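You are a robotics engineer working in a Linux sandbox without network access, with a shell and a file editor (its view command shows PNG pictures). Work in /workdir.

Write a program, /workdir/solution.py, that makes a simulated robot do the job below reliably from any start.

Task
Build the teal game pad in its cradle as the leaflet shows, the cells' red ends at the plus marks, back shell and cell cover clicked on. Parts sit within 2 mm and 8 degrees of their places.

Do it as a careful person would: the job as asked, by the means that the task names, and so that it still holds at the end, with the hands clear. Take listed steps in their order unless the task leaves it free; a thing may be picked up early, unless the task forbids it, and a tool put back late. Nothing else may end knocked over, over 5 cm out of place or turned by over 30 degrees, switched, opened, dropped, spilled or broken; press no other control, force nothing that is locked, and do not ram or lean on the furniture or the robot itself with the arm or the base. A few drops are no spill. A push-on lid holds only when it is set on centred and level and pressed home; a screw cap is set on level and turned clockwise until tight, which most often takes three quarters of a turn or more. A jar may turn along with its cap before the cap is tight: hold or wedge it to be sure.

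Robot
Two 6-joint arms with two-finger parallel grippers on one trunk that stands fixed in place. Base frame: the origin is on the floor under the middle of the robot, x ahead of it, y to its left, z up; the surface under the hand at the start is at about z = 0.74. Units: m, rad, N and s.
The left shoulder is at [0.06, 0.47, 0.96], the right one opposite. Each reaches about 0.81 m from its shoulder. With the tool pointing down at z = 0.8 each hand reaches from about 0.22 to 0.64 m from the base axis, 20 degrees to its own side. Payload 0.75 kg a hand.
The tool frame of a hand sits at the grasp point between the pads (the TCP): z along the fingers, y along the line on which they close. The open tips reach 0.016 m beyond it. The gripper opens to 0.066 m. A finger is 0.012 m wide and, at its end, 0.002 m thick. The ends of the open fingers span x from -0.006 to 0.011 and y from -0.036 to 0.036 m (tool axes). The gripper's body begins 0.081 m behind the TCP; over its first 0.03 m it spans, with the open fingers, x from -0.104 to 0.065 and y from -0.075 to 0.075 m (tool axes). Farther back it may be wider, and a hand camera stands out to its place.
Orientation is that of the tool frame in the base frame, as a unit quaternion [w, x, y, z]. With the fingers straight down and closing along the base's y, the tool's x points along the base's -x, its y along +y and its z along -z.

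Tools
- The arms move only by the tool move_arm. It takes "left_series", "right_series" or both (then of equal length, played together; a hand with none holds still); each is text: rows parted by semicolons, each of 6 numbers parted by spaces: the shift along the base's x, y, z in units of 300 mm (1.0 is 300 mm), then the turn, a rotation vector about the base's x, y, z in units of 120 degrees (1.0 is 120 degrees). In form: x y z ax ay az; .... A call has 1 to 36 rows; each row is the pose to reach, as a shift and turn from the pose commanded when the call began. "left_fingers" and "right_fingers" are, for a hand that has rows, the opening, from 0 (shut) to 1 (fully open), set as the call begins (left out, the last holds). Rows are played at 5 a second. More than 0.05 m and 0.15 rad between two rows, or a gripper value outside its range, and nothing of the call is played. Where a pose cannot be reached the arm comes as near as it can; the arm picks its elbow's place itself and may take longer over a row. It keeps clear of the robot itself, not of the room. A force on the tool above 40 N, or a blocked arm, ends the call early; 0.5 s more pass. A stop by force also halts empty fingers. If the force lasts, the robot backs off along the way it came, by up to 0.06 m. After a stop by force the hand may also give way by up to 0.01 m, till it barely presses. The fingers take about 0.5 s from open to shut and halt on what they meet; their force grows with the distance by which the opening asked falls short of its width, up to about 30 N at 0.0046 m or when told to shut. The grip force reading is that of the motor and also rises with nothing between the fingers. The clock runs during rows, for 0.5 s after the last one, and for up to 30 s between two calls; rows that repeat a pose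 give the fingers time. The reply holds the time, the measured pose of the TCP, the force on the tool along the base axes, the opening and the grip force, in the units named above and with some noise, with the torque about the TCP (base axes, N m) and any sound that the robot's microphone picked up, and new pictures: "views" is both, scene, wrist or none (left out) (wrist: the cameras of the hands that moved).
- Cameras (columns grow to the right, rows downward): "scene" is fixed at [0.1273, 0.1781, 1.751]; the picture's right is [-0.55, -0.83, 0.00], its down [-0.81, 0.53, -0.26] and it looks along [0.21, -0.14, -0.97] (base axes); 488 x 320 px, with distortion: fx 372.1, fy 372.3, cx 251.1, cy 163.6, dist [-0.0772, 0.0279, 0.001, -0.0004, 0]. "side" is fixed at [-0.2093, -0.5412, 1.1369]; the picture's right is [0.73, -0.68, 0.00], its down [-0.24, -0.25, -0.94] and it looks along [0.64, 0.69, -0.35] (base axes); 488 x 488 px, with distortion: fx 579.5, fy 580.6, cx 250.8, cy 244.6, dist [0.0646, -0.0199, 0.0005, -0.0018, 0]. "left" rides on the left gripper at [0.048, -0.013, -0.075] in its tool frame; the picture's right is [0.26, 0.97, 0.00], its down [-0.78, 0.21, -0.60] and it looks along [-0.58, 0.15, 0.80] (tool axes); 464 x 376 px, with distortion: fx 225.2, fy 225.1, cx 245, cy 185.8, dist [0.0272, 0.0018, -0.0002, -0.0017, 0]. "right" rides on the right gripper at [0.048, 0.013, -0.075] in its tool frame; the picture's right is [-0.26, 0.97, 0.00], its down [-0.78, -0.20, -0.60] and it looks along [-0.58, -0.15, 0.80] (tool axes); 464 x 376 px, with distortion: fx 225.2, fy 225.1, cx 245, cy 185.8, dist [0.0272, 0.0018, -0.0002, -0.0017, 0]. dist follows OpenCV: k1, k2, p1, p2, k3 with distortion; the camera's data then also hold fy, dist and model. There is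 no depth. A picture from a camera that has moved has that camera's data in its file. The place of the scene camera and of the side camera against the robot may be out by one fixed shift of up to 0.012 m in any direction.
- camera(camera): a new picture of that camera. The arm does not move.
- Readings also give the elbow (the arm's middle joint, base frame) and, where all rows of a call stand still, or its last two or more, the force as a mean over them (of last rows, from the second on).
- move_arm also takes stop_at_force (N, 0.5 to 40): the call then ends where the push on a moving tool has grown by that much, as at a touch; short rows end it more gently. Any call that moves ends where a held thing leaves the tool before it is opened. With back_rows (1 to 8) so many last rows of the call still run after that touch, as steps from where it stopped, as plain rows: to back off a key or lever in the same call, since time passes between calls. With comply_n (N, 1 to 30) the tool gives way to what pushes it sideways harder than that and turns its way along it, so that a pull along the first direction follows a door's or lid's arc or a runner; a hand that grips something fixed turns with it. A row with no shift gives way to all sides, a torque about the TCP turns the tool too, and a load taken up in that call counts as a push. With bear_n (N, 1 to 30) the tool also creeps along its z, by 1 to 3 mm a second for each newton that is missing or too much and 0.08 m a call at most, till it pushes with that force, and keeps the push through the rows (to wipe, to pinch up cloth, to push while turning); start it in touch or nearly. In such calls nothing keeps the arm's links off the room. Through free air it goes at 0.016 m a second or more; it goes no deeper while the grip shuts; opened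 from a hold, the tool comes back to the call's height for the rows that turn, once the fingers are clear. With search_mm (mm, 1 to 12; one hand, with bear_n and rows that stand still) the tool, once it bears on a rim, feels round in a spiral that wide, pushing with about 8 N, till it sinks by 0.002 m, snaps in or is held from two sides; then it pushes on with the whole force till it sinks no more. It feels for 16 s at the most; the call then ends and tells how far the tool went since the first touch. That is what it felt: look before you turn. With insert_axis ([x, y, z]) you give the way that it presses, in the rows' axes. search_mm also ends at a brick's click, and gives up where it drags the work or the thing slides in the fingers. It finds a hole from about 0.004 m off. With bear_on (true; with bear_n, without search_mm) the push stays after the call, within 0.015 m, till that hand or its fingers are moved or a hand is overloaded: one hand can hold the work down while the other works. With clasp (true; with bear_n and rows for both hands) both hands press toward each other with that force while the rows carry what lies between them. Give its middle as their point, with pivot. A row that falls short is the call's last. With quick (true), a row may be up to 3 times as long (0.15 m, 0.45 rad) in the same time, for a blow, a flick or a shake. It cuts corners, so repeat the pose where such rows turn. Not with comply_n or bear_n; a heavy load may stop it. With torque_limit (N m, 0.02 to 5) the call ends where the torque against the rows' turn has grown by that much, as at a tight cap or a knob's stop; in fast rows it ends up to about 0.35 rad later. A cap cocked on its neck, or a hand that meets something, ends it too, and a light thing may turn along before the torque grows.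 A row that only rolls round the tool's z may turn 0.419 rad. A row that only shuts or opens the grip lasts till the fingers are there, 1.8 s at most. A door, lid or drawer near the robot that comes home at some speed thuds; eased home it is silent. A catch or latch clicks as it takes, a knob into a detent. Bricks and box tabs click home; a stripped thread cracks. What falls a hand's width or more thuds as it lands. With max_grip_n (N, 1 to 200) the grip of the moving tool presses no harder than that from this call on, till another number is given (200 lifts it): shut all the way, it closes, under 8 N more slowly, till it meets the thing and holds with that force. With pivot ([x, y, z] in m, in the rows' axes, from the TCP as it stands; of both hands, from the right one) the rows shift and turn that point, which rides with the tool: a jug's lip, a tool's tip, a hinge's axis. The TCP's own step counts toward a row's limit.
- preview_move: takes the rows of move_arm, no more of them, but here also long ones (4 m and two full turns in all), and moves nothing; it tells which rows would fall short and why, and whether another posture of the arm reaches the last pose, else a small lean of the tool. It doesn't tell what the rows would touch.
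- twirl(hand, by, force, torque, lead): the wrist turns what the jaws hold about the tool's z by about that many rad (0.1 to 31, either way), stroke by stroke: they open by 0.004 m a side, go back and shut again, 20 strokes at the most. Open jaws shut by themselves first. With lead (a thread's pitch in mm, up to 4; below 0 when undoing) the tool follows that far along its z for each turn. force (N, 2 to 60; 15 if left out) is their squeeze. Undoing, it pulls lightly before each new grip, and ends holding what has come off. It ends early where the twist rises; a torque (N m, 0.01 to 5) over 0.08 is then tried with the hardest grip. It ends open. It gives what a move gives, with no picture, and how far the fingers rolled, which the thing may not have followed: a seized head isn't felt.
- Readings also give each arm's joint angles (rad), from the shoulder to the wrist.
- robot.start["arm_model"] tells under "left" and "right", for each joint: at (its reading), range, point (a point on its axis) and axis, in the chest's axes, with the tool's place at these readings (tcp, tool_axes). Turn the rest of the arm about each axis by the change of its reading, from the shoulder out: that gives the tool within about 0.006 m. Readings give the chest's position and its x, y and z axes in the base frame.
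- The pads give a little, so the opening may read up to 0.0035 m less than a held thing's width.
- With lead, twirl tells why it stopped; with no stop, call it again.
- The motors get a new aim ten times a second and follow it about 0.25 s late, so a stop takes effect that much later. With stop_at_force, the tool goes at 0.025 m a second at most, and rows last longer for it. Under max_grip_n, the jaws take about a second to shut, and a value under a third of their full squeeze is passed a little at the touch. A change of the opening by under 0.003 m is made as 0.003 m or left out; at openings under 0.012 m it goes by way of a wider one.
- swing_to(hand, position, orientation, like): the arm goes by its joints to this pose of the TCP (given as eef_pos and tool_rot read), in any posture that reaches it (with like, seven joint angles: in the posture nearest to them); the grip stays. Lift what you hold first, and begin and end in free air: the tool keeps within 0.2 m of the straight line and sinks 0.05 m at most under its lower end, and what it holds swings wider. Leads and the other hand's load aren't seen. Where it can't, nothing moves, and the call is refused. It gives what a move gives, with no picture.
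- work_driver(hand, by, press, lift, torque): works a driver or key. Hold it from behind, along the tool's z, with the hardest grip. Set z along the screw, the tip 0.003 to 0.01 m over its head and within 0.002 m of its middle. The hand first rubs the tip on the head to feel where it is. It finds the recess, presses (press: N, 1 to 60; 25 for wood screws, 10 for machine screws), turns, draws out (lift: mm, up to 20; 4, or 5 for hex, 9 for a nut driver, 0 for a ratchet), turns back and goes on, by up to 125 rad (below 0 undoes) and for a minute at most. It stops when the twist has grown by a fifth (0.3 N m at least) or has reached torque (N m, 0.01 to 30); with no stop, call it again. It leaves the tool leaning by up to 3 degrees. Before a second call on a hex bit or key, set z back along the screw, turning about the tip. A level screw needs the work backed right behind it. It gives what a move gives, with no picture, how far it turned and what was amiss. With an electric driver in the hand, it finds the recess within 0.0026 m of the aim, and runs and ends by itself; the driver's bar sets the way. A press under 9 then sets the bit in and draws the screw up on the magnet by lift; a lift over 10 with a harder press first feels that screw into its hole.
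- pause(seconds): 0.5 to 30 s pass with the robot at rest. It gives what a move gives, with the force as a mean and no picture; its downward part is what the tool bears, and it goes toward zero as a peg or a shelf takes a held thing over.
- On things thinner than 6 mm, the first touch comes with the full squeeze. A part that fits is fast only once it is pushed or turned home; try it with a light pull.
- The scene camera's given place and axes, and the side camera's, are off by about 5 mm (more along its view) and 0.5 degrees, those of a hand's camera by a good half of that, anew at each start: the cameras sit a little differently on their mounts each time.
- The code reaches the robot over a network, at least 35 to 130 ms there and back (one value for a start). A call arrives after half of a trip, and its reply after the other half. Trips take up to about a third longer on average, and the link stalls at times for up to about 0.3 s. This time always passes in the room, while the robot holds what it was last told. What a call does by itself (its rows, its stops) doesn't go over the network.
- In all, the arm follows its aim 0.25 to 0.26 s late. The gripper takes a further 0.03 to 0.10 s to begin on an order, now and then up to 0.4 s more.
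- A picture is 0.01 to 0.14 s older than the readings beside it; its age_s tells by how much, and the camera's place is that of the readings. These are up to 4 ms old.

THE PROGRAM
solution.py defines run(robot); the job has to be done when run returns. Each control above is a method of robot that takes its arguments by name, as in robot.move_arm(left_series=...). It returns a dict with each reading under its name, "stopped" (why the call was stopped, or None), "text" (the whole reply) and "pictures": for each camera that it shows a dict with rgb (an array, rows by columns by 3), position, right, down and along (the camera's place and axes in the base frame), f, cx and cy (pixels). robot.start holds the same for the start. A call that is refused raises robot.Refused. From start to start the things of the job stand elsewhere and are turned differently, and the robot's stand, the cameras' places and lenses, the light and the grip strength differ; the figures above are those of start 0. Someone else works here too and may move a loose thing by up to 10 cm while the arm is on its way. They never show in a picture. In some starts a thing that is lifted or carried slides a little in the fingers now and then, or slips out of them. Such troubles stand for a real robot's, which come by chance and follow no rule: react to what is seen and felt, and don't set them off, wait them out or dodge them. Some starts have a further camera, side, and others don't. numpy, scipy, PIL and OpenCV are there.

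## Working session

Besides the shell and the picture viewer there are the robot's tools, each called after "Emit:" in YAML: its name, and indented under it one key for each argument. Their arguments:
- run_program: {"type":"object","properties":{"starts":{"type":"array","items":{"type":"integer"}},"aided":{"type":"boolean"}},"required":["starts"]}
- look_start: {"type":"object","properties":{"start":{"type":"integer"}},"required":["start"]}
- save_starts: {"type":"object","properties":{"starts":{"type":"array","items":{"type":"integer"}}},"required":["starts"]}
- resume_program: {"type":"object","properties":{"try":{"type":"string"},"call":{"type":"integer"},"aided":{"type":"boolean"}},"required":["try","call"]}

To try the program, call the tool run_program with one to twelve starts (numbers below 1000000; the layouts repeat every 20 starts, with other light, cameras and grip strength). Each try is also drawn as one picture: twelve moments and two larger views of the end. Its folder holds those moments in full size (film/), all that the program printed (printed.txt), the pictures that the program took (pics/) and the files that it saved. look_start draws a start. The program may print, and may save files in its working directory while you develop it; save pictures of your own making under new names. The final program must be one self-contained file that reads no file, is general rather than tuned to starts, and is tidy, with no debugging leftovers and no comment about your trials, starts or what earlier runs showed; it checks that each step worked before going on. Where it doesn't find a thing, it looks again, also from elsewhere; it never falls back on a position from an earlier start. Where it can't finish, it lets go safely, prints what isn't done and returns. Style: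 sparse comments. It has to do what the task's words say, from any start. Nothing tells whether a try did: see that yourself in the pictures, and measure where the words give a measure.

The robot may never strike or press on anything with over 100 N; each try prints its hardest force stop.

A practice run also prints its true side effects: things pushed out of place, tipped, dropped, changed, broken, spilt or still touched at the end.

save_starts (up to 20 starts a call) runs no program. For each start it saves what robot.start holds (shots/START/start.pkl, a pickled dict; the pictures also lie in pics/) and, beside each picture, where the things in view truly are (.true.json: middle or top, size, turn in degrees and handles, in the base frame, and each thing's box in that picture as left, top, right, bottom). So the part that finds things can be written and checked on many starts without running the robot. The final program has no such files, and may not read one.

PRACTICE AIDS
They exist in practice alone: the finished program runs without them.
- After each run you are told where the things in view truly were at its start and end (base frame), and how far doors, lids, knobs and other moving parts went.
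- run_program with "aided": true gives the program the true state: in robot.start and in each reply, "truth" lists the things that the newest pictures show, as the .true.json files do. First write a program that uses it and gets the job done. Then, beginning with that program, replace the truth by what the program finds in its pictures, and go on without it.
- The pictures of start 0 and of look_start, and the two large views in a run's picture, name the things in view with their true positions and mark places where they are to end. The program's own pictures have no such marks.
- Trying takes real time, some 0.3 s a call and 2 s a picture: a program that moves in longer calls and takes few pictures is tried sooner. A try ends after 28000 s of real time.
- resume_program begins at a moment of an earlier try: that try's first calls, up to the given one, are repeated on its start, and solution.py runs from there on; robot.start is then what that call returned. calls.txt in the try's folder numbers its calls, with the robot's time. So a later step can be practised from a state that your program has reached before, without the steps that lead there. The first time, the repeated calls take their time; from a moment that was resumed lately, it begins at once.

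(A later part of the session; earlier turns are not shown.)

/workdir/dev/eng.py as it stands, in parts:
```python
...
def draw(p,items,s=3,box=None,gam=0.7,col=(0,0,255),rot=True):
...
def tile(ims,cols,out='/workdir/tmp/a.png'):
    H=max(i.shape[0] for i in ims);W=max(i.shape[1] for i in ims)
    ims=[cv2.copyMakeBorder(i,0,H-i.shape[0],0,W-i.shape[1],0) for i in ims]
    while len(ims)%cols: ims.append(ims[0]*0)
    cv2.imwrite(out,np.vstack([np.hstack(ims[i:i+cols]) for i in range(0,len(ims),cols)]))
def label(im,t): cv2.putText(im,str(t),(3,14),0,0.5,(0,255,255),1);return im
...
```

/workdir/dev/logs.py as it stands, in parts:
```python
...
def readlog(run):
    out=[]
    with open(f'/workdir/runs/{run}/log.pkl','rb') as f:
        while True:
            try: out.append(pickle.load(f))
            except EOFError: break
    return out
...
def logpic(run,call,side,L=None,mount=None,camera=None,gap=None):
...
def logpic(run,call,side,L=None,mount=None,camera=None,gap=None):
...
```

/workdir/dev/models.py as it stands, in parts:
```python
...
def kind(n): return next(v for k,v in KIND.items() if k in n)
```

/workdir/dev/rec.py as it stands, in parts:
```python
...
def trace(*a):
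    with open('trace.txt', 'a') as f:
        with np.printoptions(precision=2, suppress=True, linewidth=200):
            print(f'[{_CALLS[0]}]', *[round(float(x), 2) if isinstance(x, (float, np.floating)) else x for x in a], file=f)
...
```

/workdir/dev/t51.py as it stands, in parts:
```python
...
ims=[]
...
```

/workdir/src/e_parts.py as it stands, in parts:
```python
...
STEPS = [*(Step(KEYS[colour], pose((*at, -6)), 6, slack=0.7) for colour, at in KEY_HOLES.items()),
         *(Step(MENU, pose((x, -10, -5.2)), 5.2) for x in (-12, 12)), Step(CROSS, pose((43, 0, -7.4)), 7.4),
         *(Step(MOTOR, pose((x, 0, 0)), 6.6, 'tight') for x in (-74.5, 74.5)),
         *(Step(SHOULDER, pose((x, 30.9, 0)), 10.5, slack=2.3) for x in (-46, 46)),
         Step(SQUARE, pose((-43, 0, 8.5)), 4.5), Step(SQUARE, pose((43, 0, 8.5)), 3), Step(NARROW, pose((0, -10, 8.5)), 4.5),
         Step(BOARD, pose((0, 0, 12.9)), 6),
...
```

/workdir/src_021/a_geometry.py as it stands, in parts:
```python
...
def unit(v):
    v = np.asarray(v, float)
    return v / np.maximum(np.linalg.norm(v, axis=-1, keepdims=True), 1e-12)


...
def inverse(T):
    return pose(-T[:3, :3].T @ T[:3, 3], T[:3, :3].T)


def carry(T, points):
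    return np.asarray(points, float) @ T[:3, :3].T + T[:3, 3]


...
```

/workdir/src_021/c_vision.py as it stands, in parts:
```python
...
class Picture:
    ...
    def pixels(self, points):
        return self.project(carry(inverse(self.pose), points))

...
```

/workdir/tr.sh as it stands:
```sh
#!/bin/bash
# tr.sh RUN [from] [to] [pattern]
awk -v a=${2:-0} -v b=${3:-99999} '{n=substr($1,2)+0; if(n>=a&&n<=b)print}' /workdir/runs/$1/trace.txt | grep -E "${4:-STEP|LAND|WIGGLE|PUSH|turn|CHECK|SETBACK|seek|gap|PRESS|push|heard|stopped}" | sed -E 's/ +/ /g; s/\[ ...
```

View /workdir/tmp/a.png

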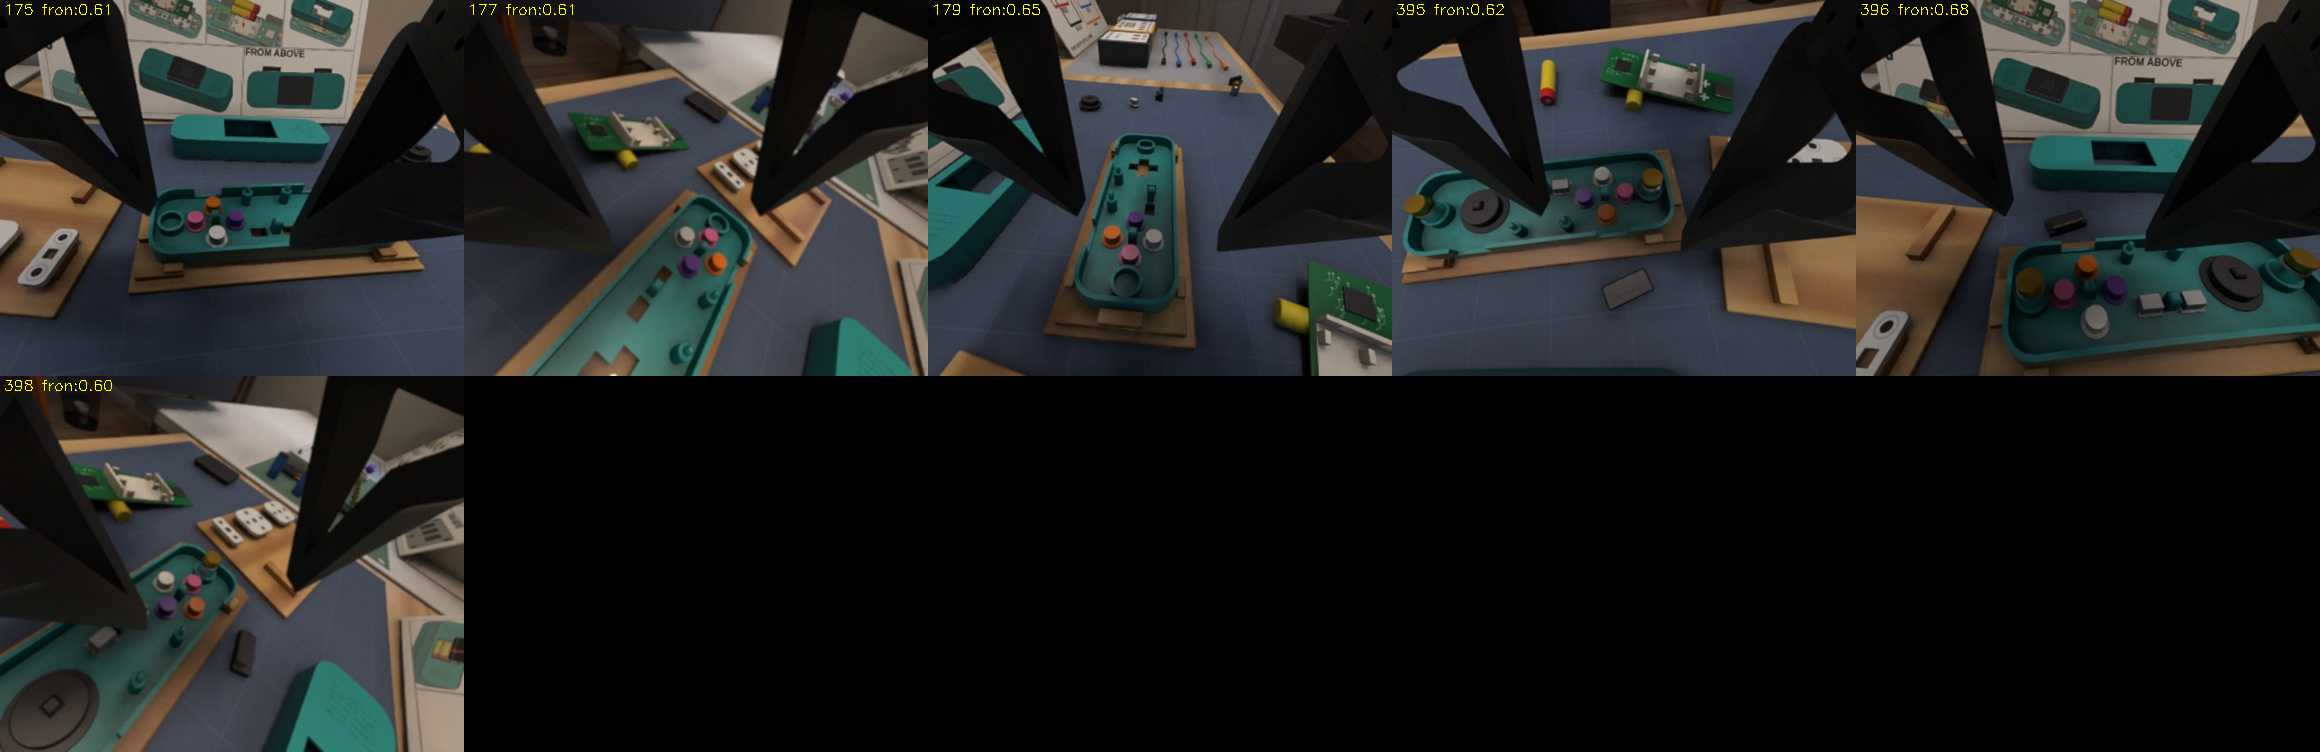

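```bash
cd /workdir && W=170 ./tr.sh 022_start47 372 394 "STEP|gap|LAND|WIG|ERR|held" | tail -16;  W=170 ./tr.sh 022_start47 415 442 "STEP|gap|LAND|WIG"; python dev/show.py 022_start47 "[389,390,391,392,394,437,438,440]" "s=4,half=(60,50),cols=4,plain=True,gam=.6"
```

```text
[382] gap 31.0 31.7 28.9 miss [-0.78 0.87 0.28 0.07 -0.15 -0.31]
[383] held 0.59 144 [0.12 0.09 0.06 -0. 1.77 0.03]
[385] held 0.58 146 [0.07 0.37 -0.01 0.04 -1.54 0.04]
[385] ERR shoulder key [-1.81 -1.94 30.34 0.27 1.35 0.93] [2.17 -0.97 1.9]
[386] held 0.61 141 [0. 0.07 -0.01 -0. -0.44 0.07]
[386] ERR shoulder key [-0.01 -0.52 20.08 -0.3 0.28 -0.32] [11.03 0.04 -1.9]
[387] held 0.59 136 [-0.04 -0.01 -0.03 0.03 -0.29 0.]
[387] ERR shoulder key [0.05 -0.56 14.77 -0.17 0.48 -0.25] [2.06 0.31 1.3]
[388] held 0.57 135 [-0.02 -0.03 -0.02 0.03 -0.27 -0.]
[388] ERR shoulder key [0.05 -0.27 13.46 0.02 0.54 0.27] [-4.81 -0.18 1.1]
[389] held 0.53 133 [-0.02 -0.08 -0.02 -0.03 -0.38 0.13]
[389] LAND shoulder key [0.13 -0.04 8.24 0.02 0.28 -0.1] [-1.56 -0.25 -0.9]
[390] held 0.48 145 [-0.02 -0.01 -0.02 0.04 0.72 -0.]
[390] LAND shoulder key [1.32 0.04 8.21 -0.08 -1.23 -0.13] [7.91 -0.6 2.8]
[391] held 0.5 126 [0.02 -0.11 0.01 -0.08 -0.31 0.15]
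[391] WIGGLE shoulder key [0.38 4.16 1.62 0. 0.16 0.37] [8.57 0.73 -0.5]
[415] STEP shoulder key left 4.32 seat lean 12.0 12.02 [373.79 -42.4 747.1] width 31.7 True at [0. 3.59 9.63]
[421] gap 31.0 31.7 29.3 miss [0.65 0.12 -0.67 -0.12 0.01 0.24]
[428] LAND shoulder key [0.38 -0.13 7.86 -0.16 -0.99 -0.06] [6.15 -0.07 8.7]
[429] LAND shoulder key [1.34 -0.43 7.92 -0.32 0.58 -0.19] [-9.56 -0.41 2.1]
[430] WIGGLE shoulder key [3.41 -0.69 8.04 -0.73 -1.48 0.49] [-2.04 0.4 0.4]
[431] WIGGLE shoulder key [3.49 0.27 7.7 -0.63 -0.53 0.33] [3.46 -0.15 7.9]
[436] LAND shoulder key [-0.44 1.27 7.9 0.11 -0.58 0.08] [-0.21 0.22 6.3]
[437] LAND shoulder key [1.82 2.08 7.67 -0.22 0.04 0.24] [0.7 -0.44 4.7]
[438] WIGGLE shoulder key [-1.06 2.91 3.78 -0.05 0.15 0.26] [-5.23 0.12 -1.9]
[439] LAND shoulder key [-0.43 1.73 0.62 -0.06 -0.22 0.22] [-9.59 1.36 1.3]
```

View /workdir/tmp/a.png

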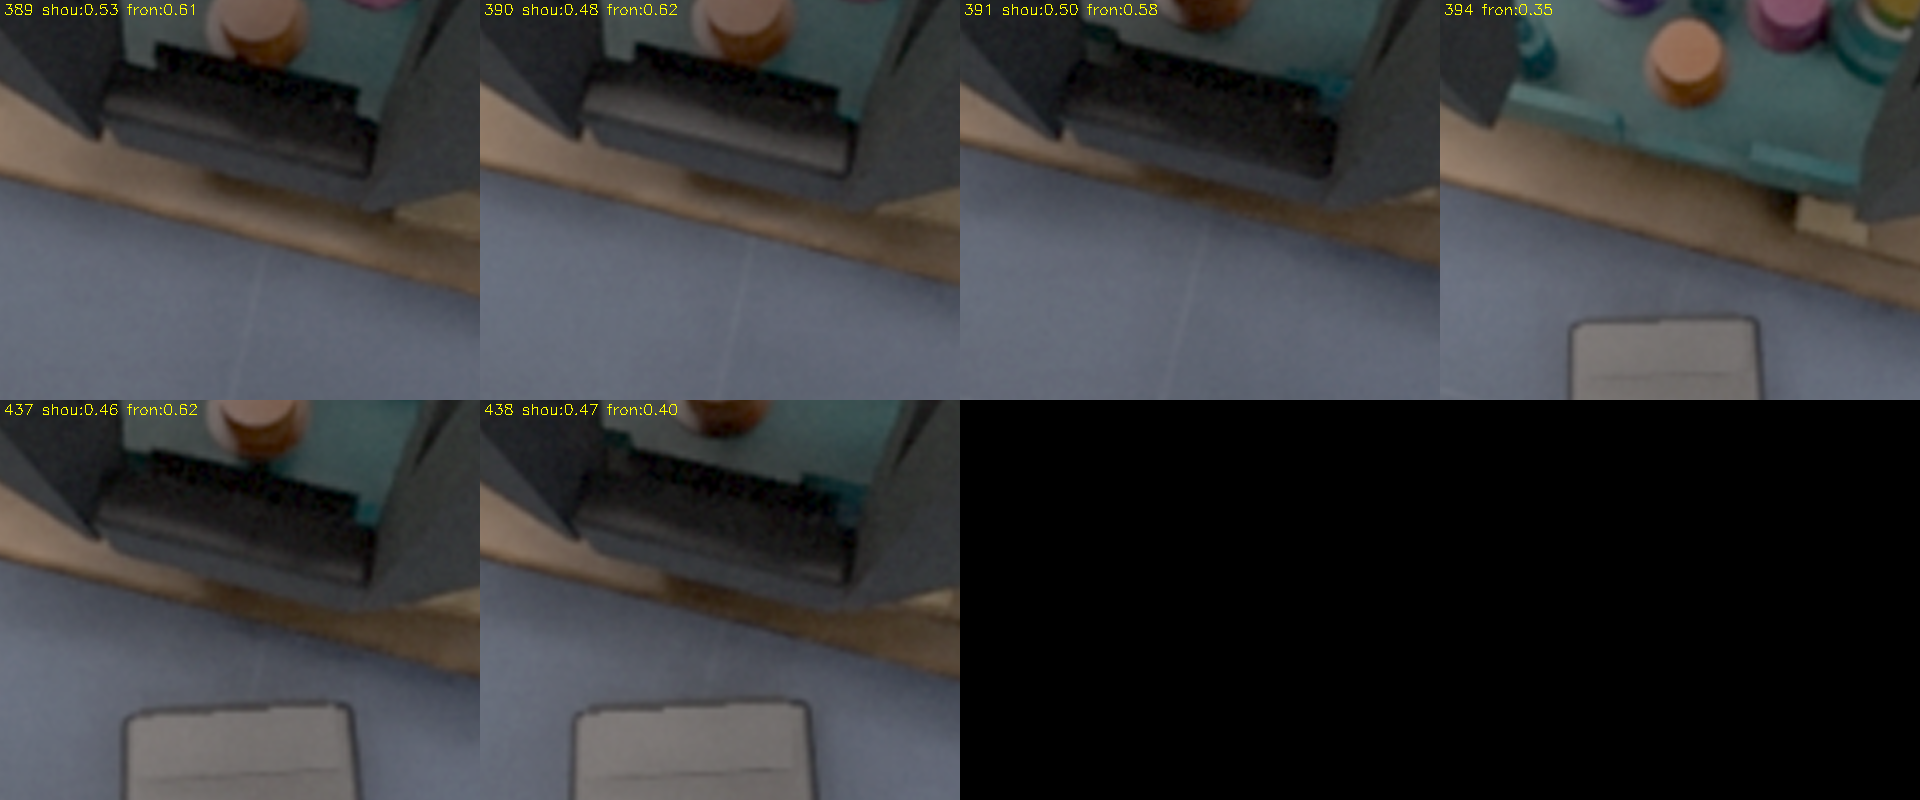

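```bash
cd /workdir && cat > dev/t60.py <<'EOF'
exec(open('/workdir/dev/logs.py').read())
import re
name=sys.argv[1]
for run in sorted(r.split('/')[-1] for p in sys.argv[2:] for r in glob.glob(f'/workdir/runs/{p}*')):
    L=readlog(run);S={}
    for l in L:
        if l['what']=='sight': S.setdefault(l['call'],{})[l['kind']]=l
    out=[]
    for l in open(f'/workdir/runs/{run}/trace.txt'):
        m=re.match(r'\[(\d+)\] +(LAND|WIGGLE|STEP|CHECK) '+name+'(.*)',l)
        if not m: continue
        c=int(m[1])
        if m[2]=='STEP':
            if 'seat' in l: out.append(f"\n  {c} {m[3].split()[0]} lean{float(m[3].split()[5]):.0f}:")
            continue
        if m[2]=='CHECK': out.append('C'+m[3].split()[0]);continue
        F=S[c]['front shell']['pose'];T=inverse(F)@S[c][name]['pose']
        st=min([s for s in STEPS if s.kind.name==name],key=lambda s:np.linalg.norm(s.seat[:3,3]-T[:3,3]));e=T[:3,3]-st.seat[:3,3]
        if out[-1].endswith(':'): r=unit(T[:3,3]-(inverse(F)@S[c][name]['camera'])[:3,3]);out.append(f'ray({r[0]:.1f},{r[1]:.1f})')
        out.append(f"{m[2][0]}({e[0]:.1f},{e[1]:.1f},{e[2]:.1f})")
    if out: print(run,' '.join(out))
EOF
python dev/t60.py "shoulder key" 021 022
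```

```text
021_start302 
  101 left lean6: ray(-0.1,0.4) L(0.2,-1.3,9.6) W(-0.5,1.2,6.9) L(-0.4,1.1,6.3) W(0.3,1.0,3.8) L(0.1,1.2,2.3) W(-0.6,1.1,-0.0) C0.71 
  121 right lean30: ray(-0.1,-0.0) L(-0.2,-0.0,8.3) L(-0.9,0.7,8.3) W(-1.8,1.3,8.0) W(-3.0,3.8,8.2) L(0.8,-0.3,7.5) L(-0.2,0.7,3.8) L(0.2,0.5,-0.3) C0.74
021_start304 
  111 left lean18: ray(0.1,-0.3) L(-0.0,-0.9,8.3) L(-0.2,-0.7,1.4) L(0.7,-0.6,-0.6) C0.68 C0.79 
  133 right lean18: ray(-0.1,-0.1) L(0.6,-0.2,6.4) L(0.3,0.4,2.8) L(0.2,0.1,1.2) C0.66
021_start313 
  127 left lean24: ray(0.1,-0.1) L(0.7,1.2,10.7) W(2.3,2.7,10.1) W(0.1,3.7,-1.2) C0.23 C0.34 
  229 left lean0: 
  233 left lean0: 
  236 left lean0:
021_start43 
  232 right lean30: ray(-0.1,-0.1) L(-1.9,1.1,10.8) W(0.3,0.3,6.9) L(-0.2,-0.4,2.1) L(-0.4,0.2,2.0) W(-0.2,0.1,1.9) W(-0.3,0.1,1.8) C0.6 
  251 right lean12: ray(0.1,0.5) L(0.6,1.1,9.0) L(-0.2,1.5,5.6) L(0.6,1.4,1.1) C0.59
021_start44 
  308 left lean18: ray(0.1,-0.2) L(0.2,-0.7,9.6) W(1.8,-0.3,8.1) L(0.8,1.9,7.9) W(0.0,-0.6,4.7) L(0.8,-0.3,3.6) W(0.8,-0.7,0.9) C0.35 
  340 right lean18: ray(-0.2,-0.3) L(-1.0,-0.2,8.8) L(-1.8,0.3,7.8) W(-1.1,-0.8,3.7) L(-1.8,8.2,5.9) W(-1.5,0.5,3.1) W(-0.5,0.4,2.5) L(-1.3,0.1,12.1) W(0.3,0.4,10.7) L(0.5,-0.1,6.8) L(0.1,0.1,4.4) W(-0.1,0.6,5.8) W(-0.3,0.5,3.4) L(-0.9,0.7,2.7) W(-0.6,0.3,3.3) 
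  377 right lean12: ray(-0.1,-0.3) L(3.1,-0.7,8.7) L(0.5,1.0,8.2) W(1.3,-0.7,8.4) W(1.9,0.6,8.2) L(0.2,1.1,8.2) L(-0.2,1.6,7.0) W(-0.1,-0.9,1.8) L(-0.0,-1.4,-0.2) C0.7
021_start45 
  304 left lean18: ray(0.1,-0.3) L(1.2,1.3,11.5) W(1.5,1.5,11.8) W(-0.8,3.4,11.4) L(0.3,0.9,8.4) L(-0.2,0.3,3.2) L(-0.3,0.4,2.4) W(0.4,0.7,2.9) W(-0.3,0.8,2.5) L(-0.0,0.6,10.6) W(0.5,0.3,6.6) L(-0.3,-0.0,3.2) L(-0.2,0.2,1.7) W(0.5,0.1,1.9) W(0.3,0.4,1.6) C0.62 C0.66 C0.75 
  358 left lean24: ray(0.1,-0.0) L(2.1,3.3,18.8) W(0.9,0.8,19.0) W(1.6,0.3,17.9) L(0.9,1.7,14.3) W(1.6,-0.9,15.2) W(1.4,0.7,14.9) L(0.8,1.2,15.0) W(0.7,2.3,16.6) W(1.3,0.8,15.6) L(1.2,3.9,14.9) W(3.7,1.2,14.9) W(2.6,0.5,14.5) 
  408 left lean18: ray(0.1,-0.2) L(2.4,3.3,13.0) W(0.9,1.5,13.0) W(-0.6,1.9,12.4) L(-0.6,7.2,18.4) W(-0.5,1.2,20.3) W(-0.8,2.1,19.5) 
  435 left lean24: ray(0.1,0.0) L(1.0,1.6,15.6) W(0.9,0.1,16.2) W(1.3,0.9,15.7) L(1.5,1.9,15.5) W(0.8,1.3,16.0) W(0.2,-0.4,15.5) L(1.7,-0.1,15.7) W(1.4,0.6,16.0) W(1.8,-0.3,15.7)
022_start47 
  372 left lean12: ray(0.1,-0.3) L(0.1,0.1,8.2) L(0.9,1.0,8.2) W(-2.7,3.2,1.6) C0.12 C0.1 
  415 left lean12: ray(0.1,-0.2) L(0.4,0.2,7.9) L(1.3,0.7,7.9) W(2.9,2.0,8.0) W(2.2,2.7,7.7) L(-1.2,0.6,7.9) L(-0.2,2.8,7.7) W(-2.8,1.2,3.8) L(-1.5,0.9,0.6) C0.17 C0.15 
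  451 left lean18: ray(-0.1,-0.1) L(1.8,-0.3,8.5) L(1.1,-0.4,6.8) W(-0.2,-0.9,-0.3) C0.51 C0.59 
  486 left lean0: 
  489 left lean0: 
  492 left lean0: 
  495 left lean0:
022_start48 
  357 right lean18: ray(-0.1,-0.2) L(0.6,0.5,8.1) L(-0.2,1.1,8.1) W(-1.0,1.8,8.0) W(-0.2,2.7,7.8) L(1.1,-1.6,8.2) L(0.8,-0.7,7.7) W(-1.5,1.4,8.0) W(0.6,2.4,7.8) L(1.5,-0.7,8.0) L(0.6,-0.0,8.3) W(-0.6,1.5,7.9) W(-0.1,3.2,7.6) L(0.2,-0.4,7.9) L(-0.0,6.2,1.3) C0.52 C0.57 
  402 right lean0: ray(0.1,0.4) L(-2.6,1.4,10.5) W(1.7,2.1,9.6) W(-0.1,-4.2,12.6) L(-0.0,-4.0,10.5) C0.56
022_start50 
  374 left lean18: ray(0.1,-0.1) L(-0.2,-0.3,9.5) W(0.9,0.8,8.7) W(2.8,1.8,8.5) L(-0.1,-0.5,8.6) L(0.9,-0.5,5.2) L(0.5,-0.5,2.7) C0.63 
  427 left lean42:
022_start53 
  394 left lean18: ray(0.1,-0.1) L(-0.4,-0.7,6.5) L(-0.3,0.4,6.7) W(0.1,-0.2,-2.1) C0.64 
  443 left lean0: 
  452 left lean0: 
  461 left lean0: 
  470 left lean0: 
  479 left lean0:
```

```bash
cd /workdir && python dev/show.py 022_start47 "[390,391,437,438]" "s=5,half=(70,50),cols=2,gam=.5" && cp tmp/a.png tmp/b.png && python dev/show.py 022_start47 "[390,391,437,438]" "s=5,half=(70,50),cols=2,plain=True,gam=.5" && python -c "
from PIL import Image
a,b=Image.open('/workdir/tmp/a.png'),Image.open('/workdir/tmp/b.png');w,h=a.size
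o=Image.new('RGB',(w,h));o.paste(a.crop((w//2,0,w,h)),(0,0));o.paste(b.crop((w//2,0,w,h)),(w//2,0));o.save('/workdir/tmp/a.png')"
```

```text
(no output)
```

View /workdir/tmp/a.png

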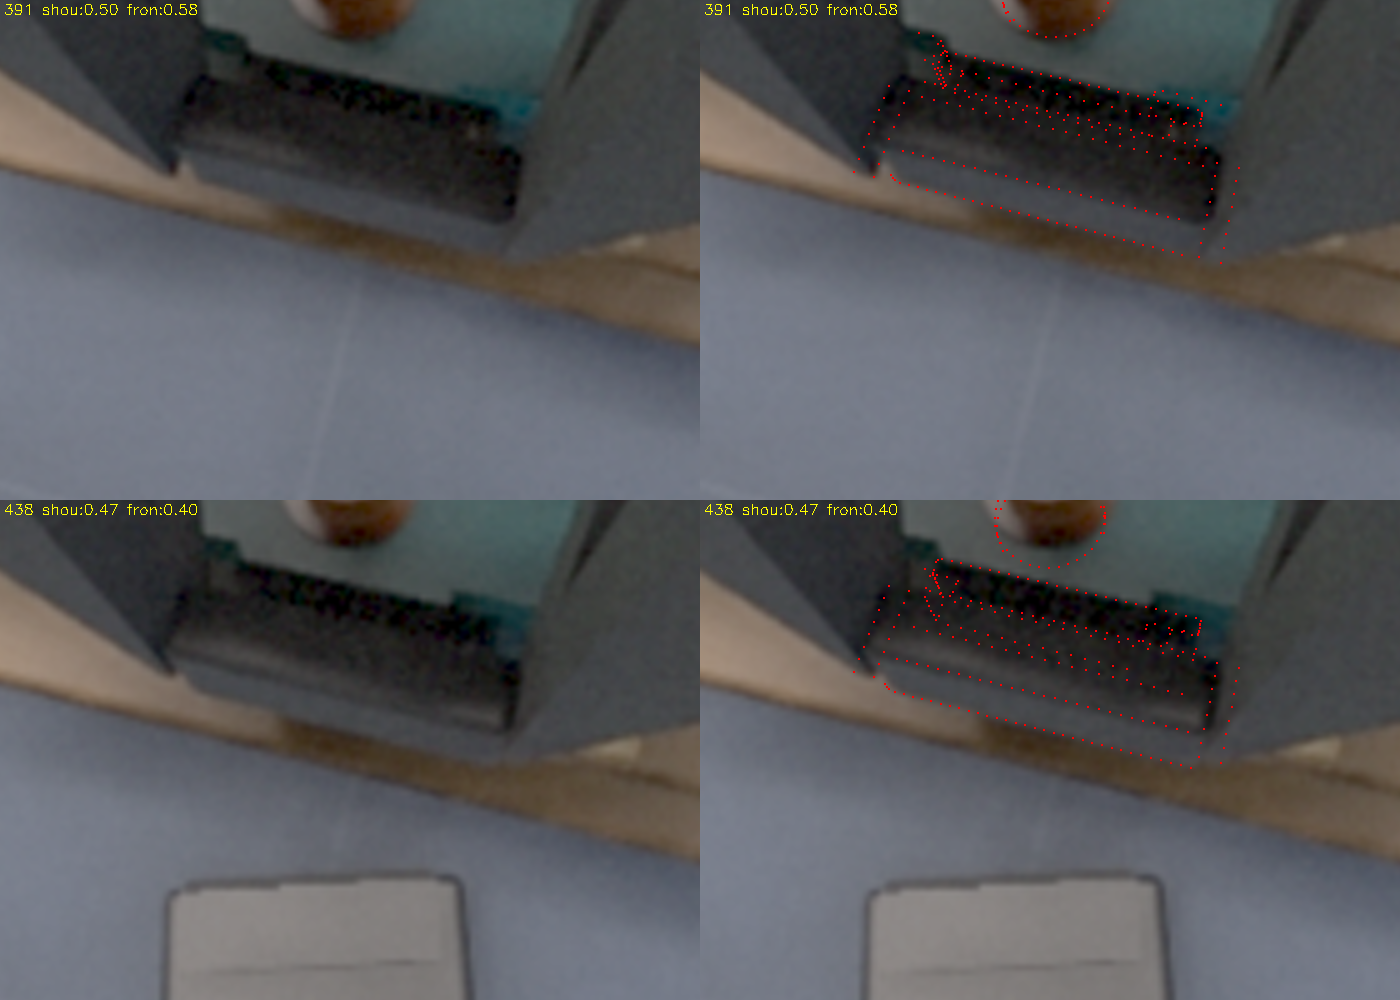

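```bash
cd /workdir && cat > dev/crop.py <<'EOF'
exec(open('/workdir/dev/logs.py').read())
# crop.py RUN "[calls]" "(x,y,z) in shell frame" options: crops round a shell point using the last good shell fit of that call
def crop(run,cs,at,s=4,half=(45,40),cols=4,gam=.6,seat=None):
    L=readlog(run);ims=[]
    for c in cs:
        S=[l for l in L if l['what']=='sight' and l['call']==c and l['kind']=='front shell']
        if not S: continue
        l=S[-1];p=logpic(run,c,l['side'],L,l['mount'],l['camera']);m=p.pixels(carry(l['pose'],at))
        items=[] if seat is None else [(STEPS[seat].kind.shape,inverse(p.pose)@l['pose']@STEPS[seat].seat)]
        ims.append(label(draw(p,items,s,np.r_[m-half,m+half],gam),f"{c} {l['support']:.2f}"))
    tile(ims,cols)
a=sys.argv;crop(a[1],eval(a[2]),eval(a[3]),**eval('dict('+(a[4] if len(a)>4 else '')+')'))
EOF
W=120 ./tr.sh 022_start48 131 430 "CHECK" | cut -d' ' -f1-3 | paste -sd' '; python dev/crop.py 022_start48 "[127,128,149,150,204,207,277,278,419,420,421,422]" "(-43,-14.5,4)" "seat=3,cols=5,s=5,half=(36,32)"
```

```text
[131] CHECK white [149] CHECK menu [152] CHECK menu [205] CHECK menu [207] CHECK menu [279] CHECK cross [301] CHECK motor [337] CHECK motor [339] CHECK motor [355] CHECK motor [357] CHECK motor [399] CHECK shoulder [402] CHECK shoulder [422] CHECK shoulder
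```

View /workdir/tmp/a.png

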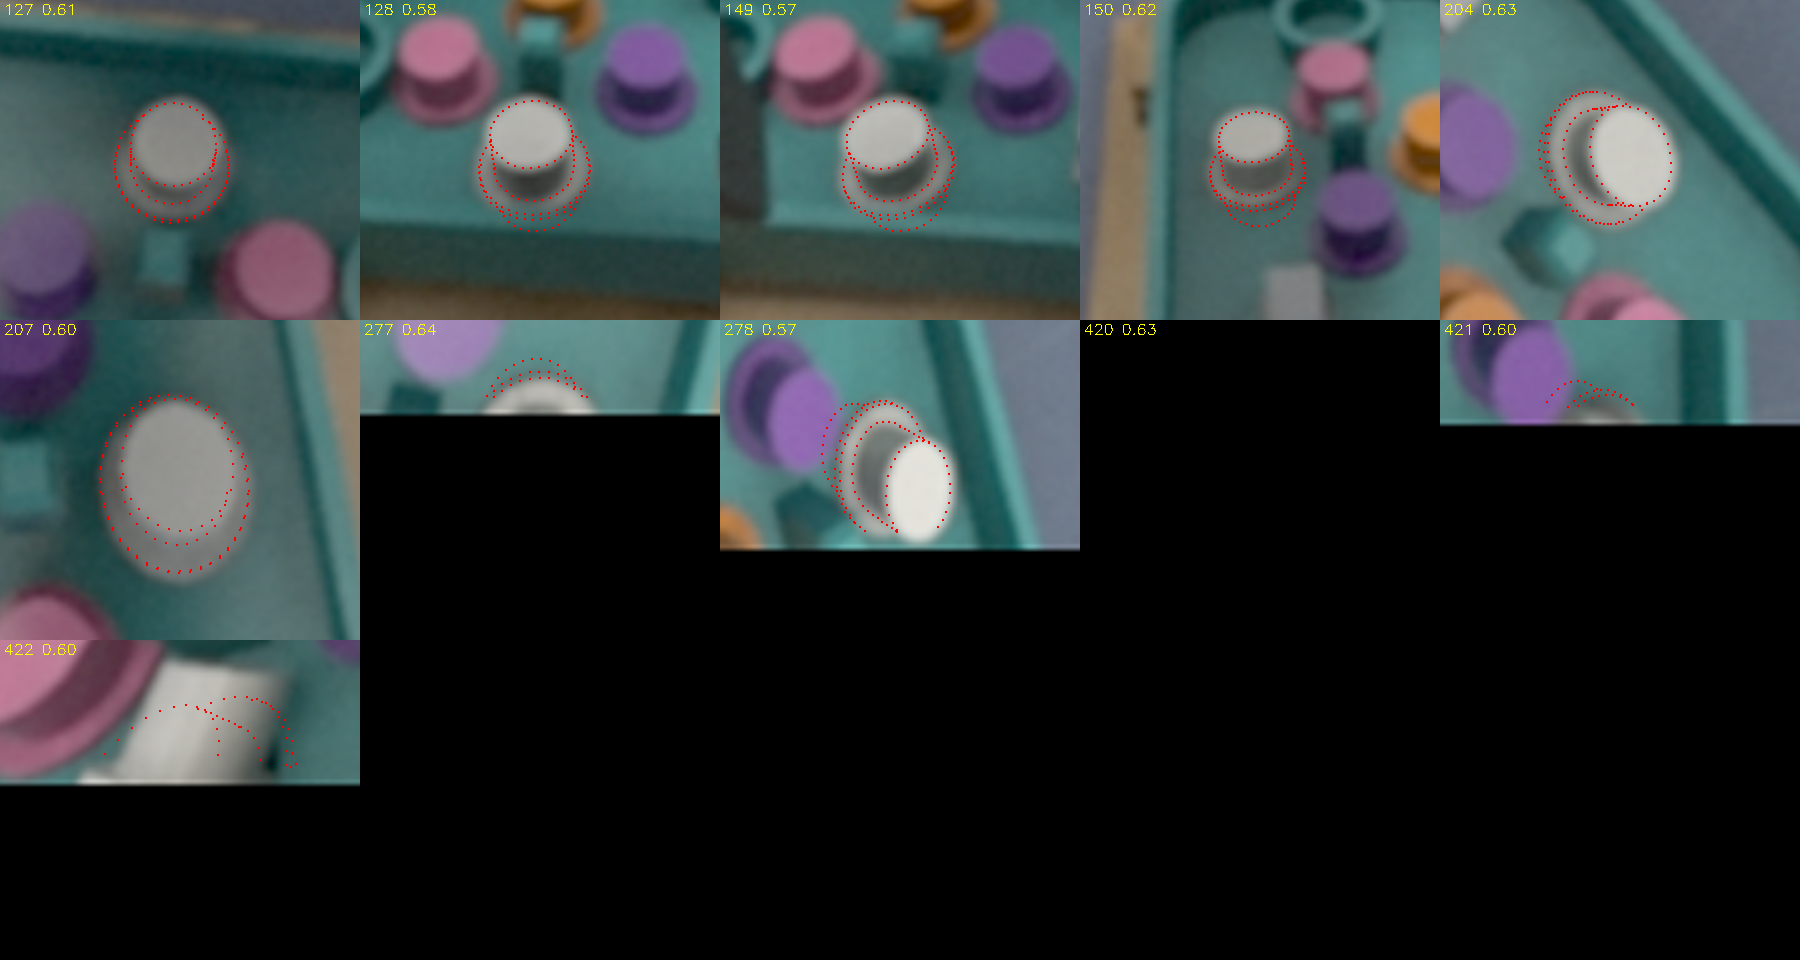

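```bash
cd /workdir && python dev/crop.py 022_start48 "[299,301,335,337,353,355,357,372,394,395,397,399,400,402,433,437,439,441,443,444,445,446,447]" "(-43,-14.5,4)" "seat=3,cols=6,s=4,half=(38,32)"; W=150 ./tr.sh 022_start48 422 447 "STEP|LAND|WIG|gap|PRESS|push|CHECK"
```

```text
[422] CHECK shoulder key 0.56 [0.1 0.7 0.31 -1.52 -0.56 -0.13] [0.54, 0.6, 0.76]
[422] STEP square pad left 5.08 seat lean 11.75 11.96 [404.65 223.92 755.98] width 42 True at [-0.05 0. 1.97]
[428] gap 41.3 42 9.6 miss [-0.02 0.17 0.47 0.1 0.11 -0.03]
[434] LAND square pad [1.98 0.08 3.96 -0.93 -0.28 0.11] [-3.16 0.15 1.8]
[435] WIGGLE square pad [0.13 -0.39 1.59 -0.79 -0.09 -0.02] [-3.74 0.22 2.5]
[436] LAND square pad [0.17 -0.38 1.93 -0.83 -0.25 0.02] [-8.57 -0.49 3.8]
[441] CHECK square pad 0.81 [0.22 0.28 2.6 -3.99 -2.64 0.29] [0.91, 0.89, 0.79]
[445] CHECK square pad 0.78 [0.29 0.36 2.54 -3.8 -2.53 0.31] [0.91, 0.89, 0.79, 0.76, 0.78]
```

View /workdir/tmp/a.png

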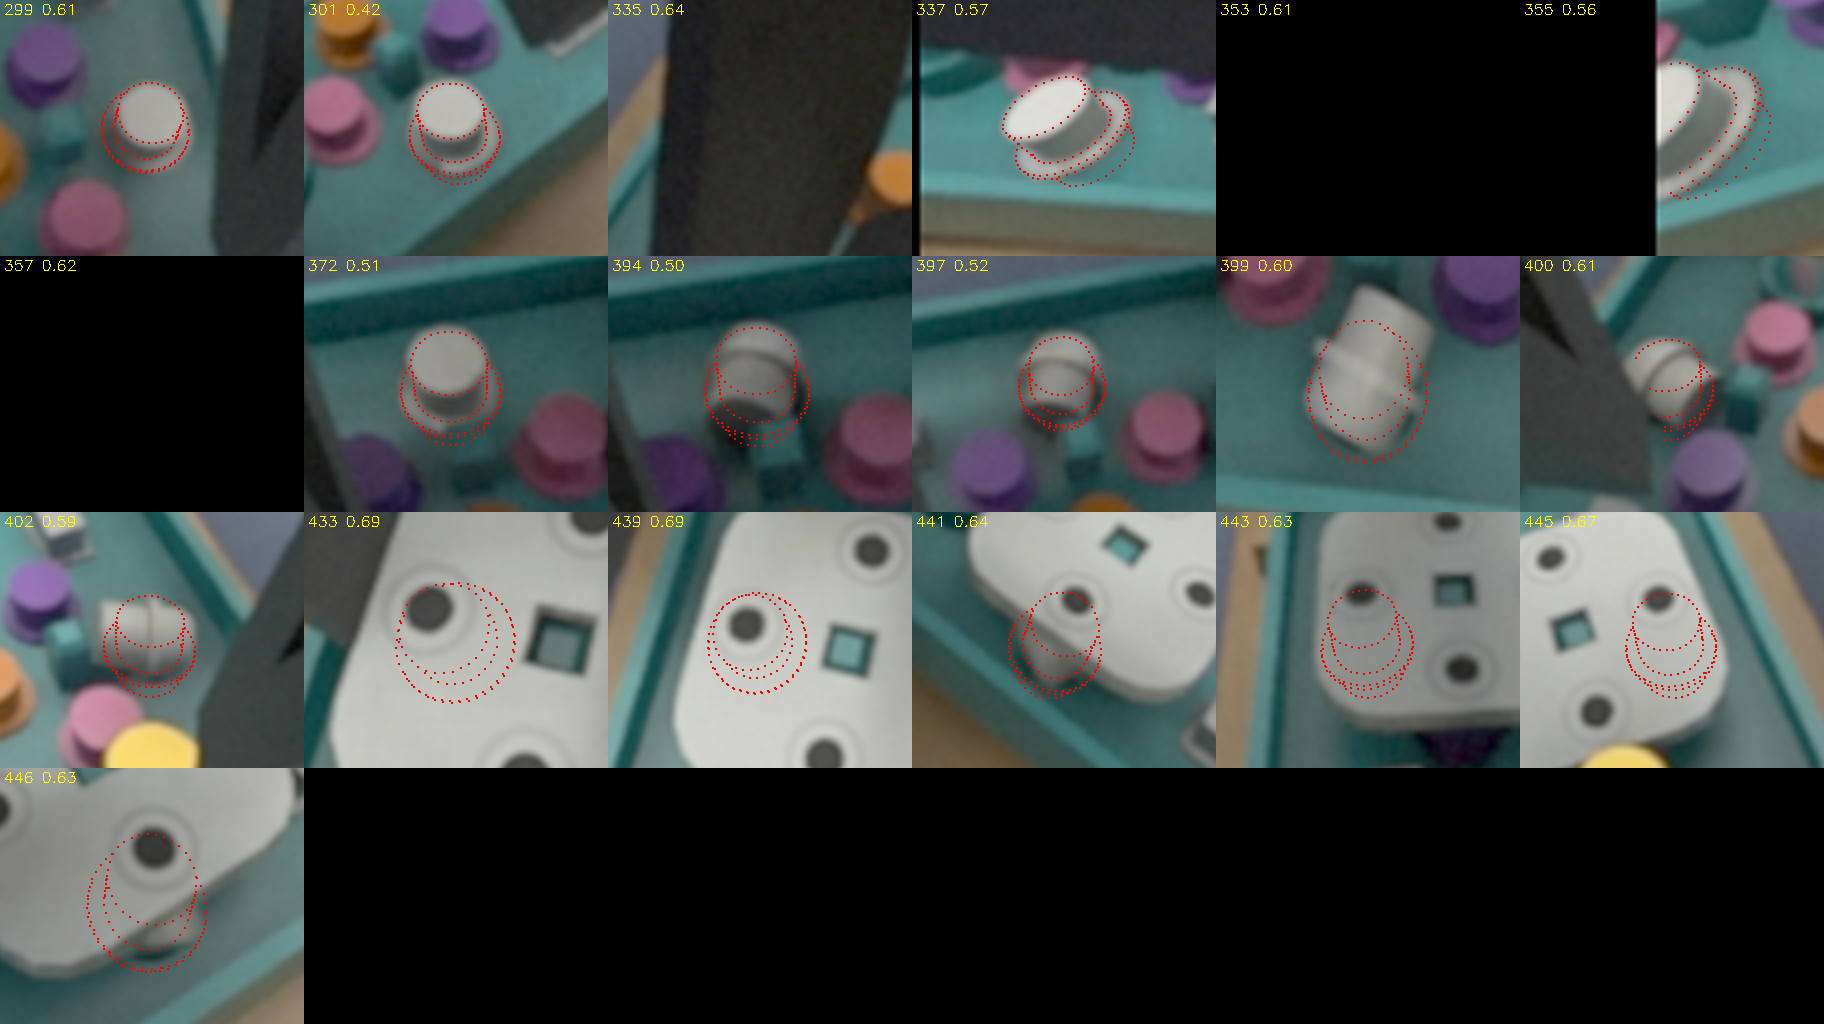

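```bash
cd /workdir && W=130 ./tr.sh 022_start48 368 394 "base|LAND|WIG|heard" | sed 's/shoulder key//' | cut -c1-110 | paste - - | head -30; python dev/show.py 022_start48 "[373,374,376,380,381,382,386,387,388,392,393,394]" "s=2,half=(75,100),cols=6,plain=True,gam=.6"
```

```text
[368] base 0.48 390 [0.36 0.29 0.11 -0.03 -0.05 -0.07]	[369] base 0.51 384 [-0.01 -0.12 0.27 0.02 0.07 -0.05]
[369] LAND  [-0.1 -0.76 8.08 -0.21 -0.41 0.27] [6.34 0.51 9.1]	[370] base 0.51 375 [0.69 0.76 -0.02 -0.03 -0.03 -0.]
[370] LAND  [0.9 -0.73 8.06 0.18 -0.51 -0.03] [-1.79 0.82 6.]	[371] base 0.51 366 [-0.09 0.24 0.12 0.04 0.02 0.19]
[371] WIGGLE  [1.95 -0.73 7.96 0.35 -0.29 -0.1] [-9.49 -1.02 2.6]	[372] base 0.51 362 [-0.37 0. 0.09 0.04 0.01 0.32]
[372] WIGGLE  [1.94 -1.9 7.82 0.2 -0.39 -0.25] [-2.63 -0.18 6.6]	[373] base 0.52 433 [0.01 -0.15 -0.15 0.06 0. 0.18]
[374] base 0.52 425 [-0.02 -0.1 0.07 -0.09 -0.03 -0.03]	[375] base 0.52 399 [-0.1 0.05 0.08 -0.05 -0. -0.03]
[376] base 0.52 413 [0.1 0.09 0.04 -0. -0.01 -0.02]	[377] base 0.54 418 [-0.17 -0.08 -0.09 -0.03 0.01 -0.04]
[377] LAND  [-1.88 0.46 8.24 -0.31 0.35 0.08] [-4.96 1.1 4.2]	[378] base 0.48 407 [0.48 -0.13 0.24 0.1 0.17 0.17]
[378] LAND  [-1.06 0. 7.73 -0.33 -0.09 0.08] [-0.33 1.44 9.7]	[379] base 0.51 361 [-0.22 0.38 -0.15 -0.14 -0.21 -0.26]
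[379] WIGGLE  [2.06 -0.08 8.04 0.56 -0.03 0.55] [0.33 -0.38 1.3]	[380] base 0.52 353 [-0.21 -0.14 -0.1 0.04 0.04 -0.16]
[380] WIGGLE  [1.15 -2.26 7.81 -0.2 -0.43 0.47] [-5.98 -0.47 5.9]	[381] base 0.53 433 [-0.45 -0.03 0.09 0.1 -0.03 0.07]
[382] base 0.51 424 [-0.13 -0.17 -0.16 -0.04 0.01 -0.05]	[383] base 0.51 395 [0.22 0.02 0.09 -0.04 0.01 -0.04]
[384] base 0.52 416 [0.02 -0.1 -0.06 0.01 -0.01 -0.06]	[385] base 0.51 392 [-0.02 0.04 0.01 -0. 0.03 -0.02]
[385] LAND  [-1.58 -0.44 7.99 -0.38 0.28 0.08] [-2.92 0.9 4.8]	[386] base 0.36 394 [1.05 -0.14 -0.33 0. -0.01 -0.04]
[386] LAND  [-0.51 -0.39 8.33 -0.25 0.03 0.28] [2.89 -0.26 12.3]	[387] base 0.51 368 [0.01 0.22 0.14 0.03 0.01 0.05]
[387] WIGGLE  [1.42 -0.72 7.93 0.18 -0.19 -0.07] [-7.98 -0.62 3.1]	[388] base 0.53 347 [-0.77 0.23 0.11 -0.01 0.01 0.13]
[388] WIGGLE  [2.18 -2.38 7.6 0. -0.2 -0.15] [-4.84 -0.4 6.7]	[389] base 0.5 437 [-0.23 -0.51 -0.36 0.06 -0.03 0.11]
[390] base 0.53 420 [-0.04 0.32 0.07 -0.04 0.01 -0.02]	[391] base 0.5 389 [0.05 -0.32 0.09 -0.02 0.03 -0.06]
[392] base 0.52 406 [0.19 0.24 0.06 0.01 -0.01 -0.]	[393] base 0.49 410 [0.01 -0.16 0.16 0. 0.02 -0.01]
[393] LAND  [-0.44 0.13 7.89 -0.14 0.18 -0.08] [3.08 0.44 7.3]	[394] base 0.5 417 [0.54 -0.75 -0.81 -0.1 -0.08 -0.1]
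[394] LAND  [4.12 -4.7 1.3 -0.11 -24.93 -0.02] [3.98 1.23 10.9]	
```

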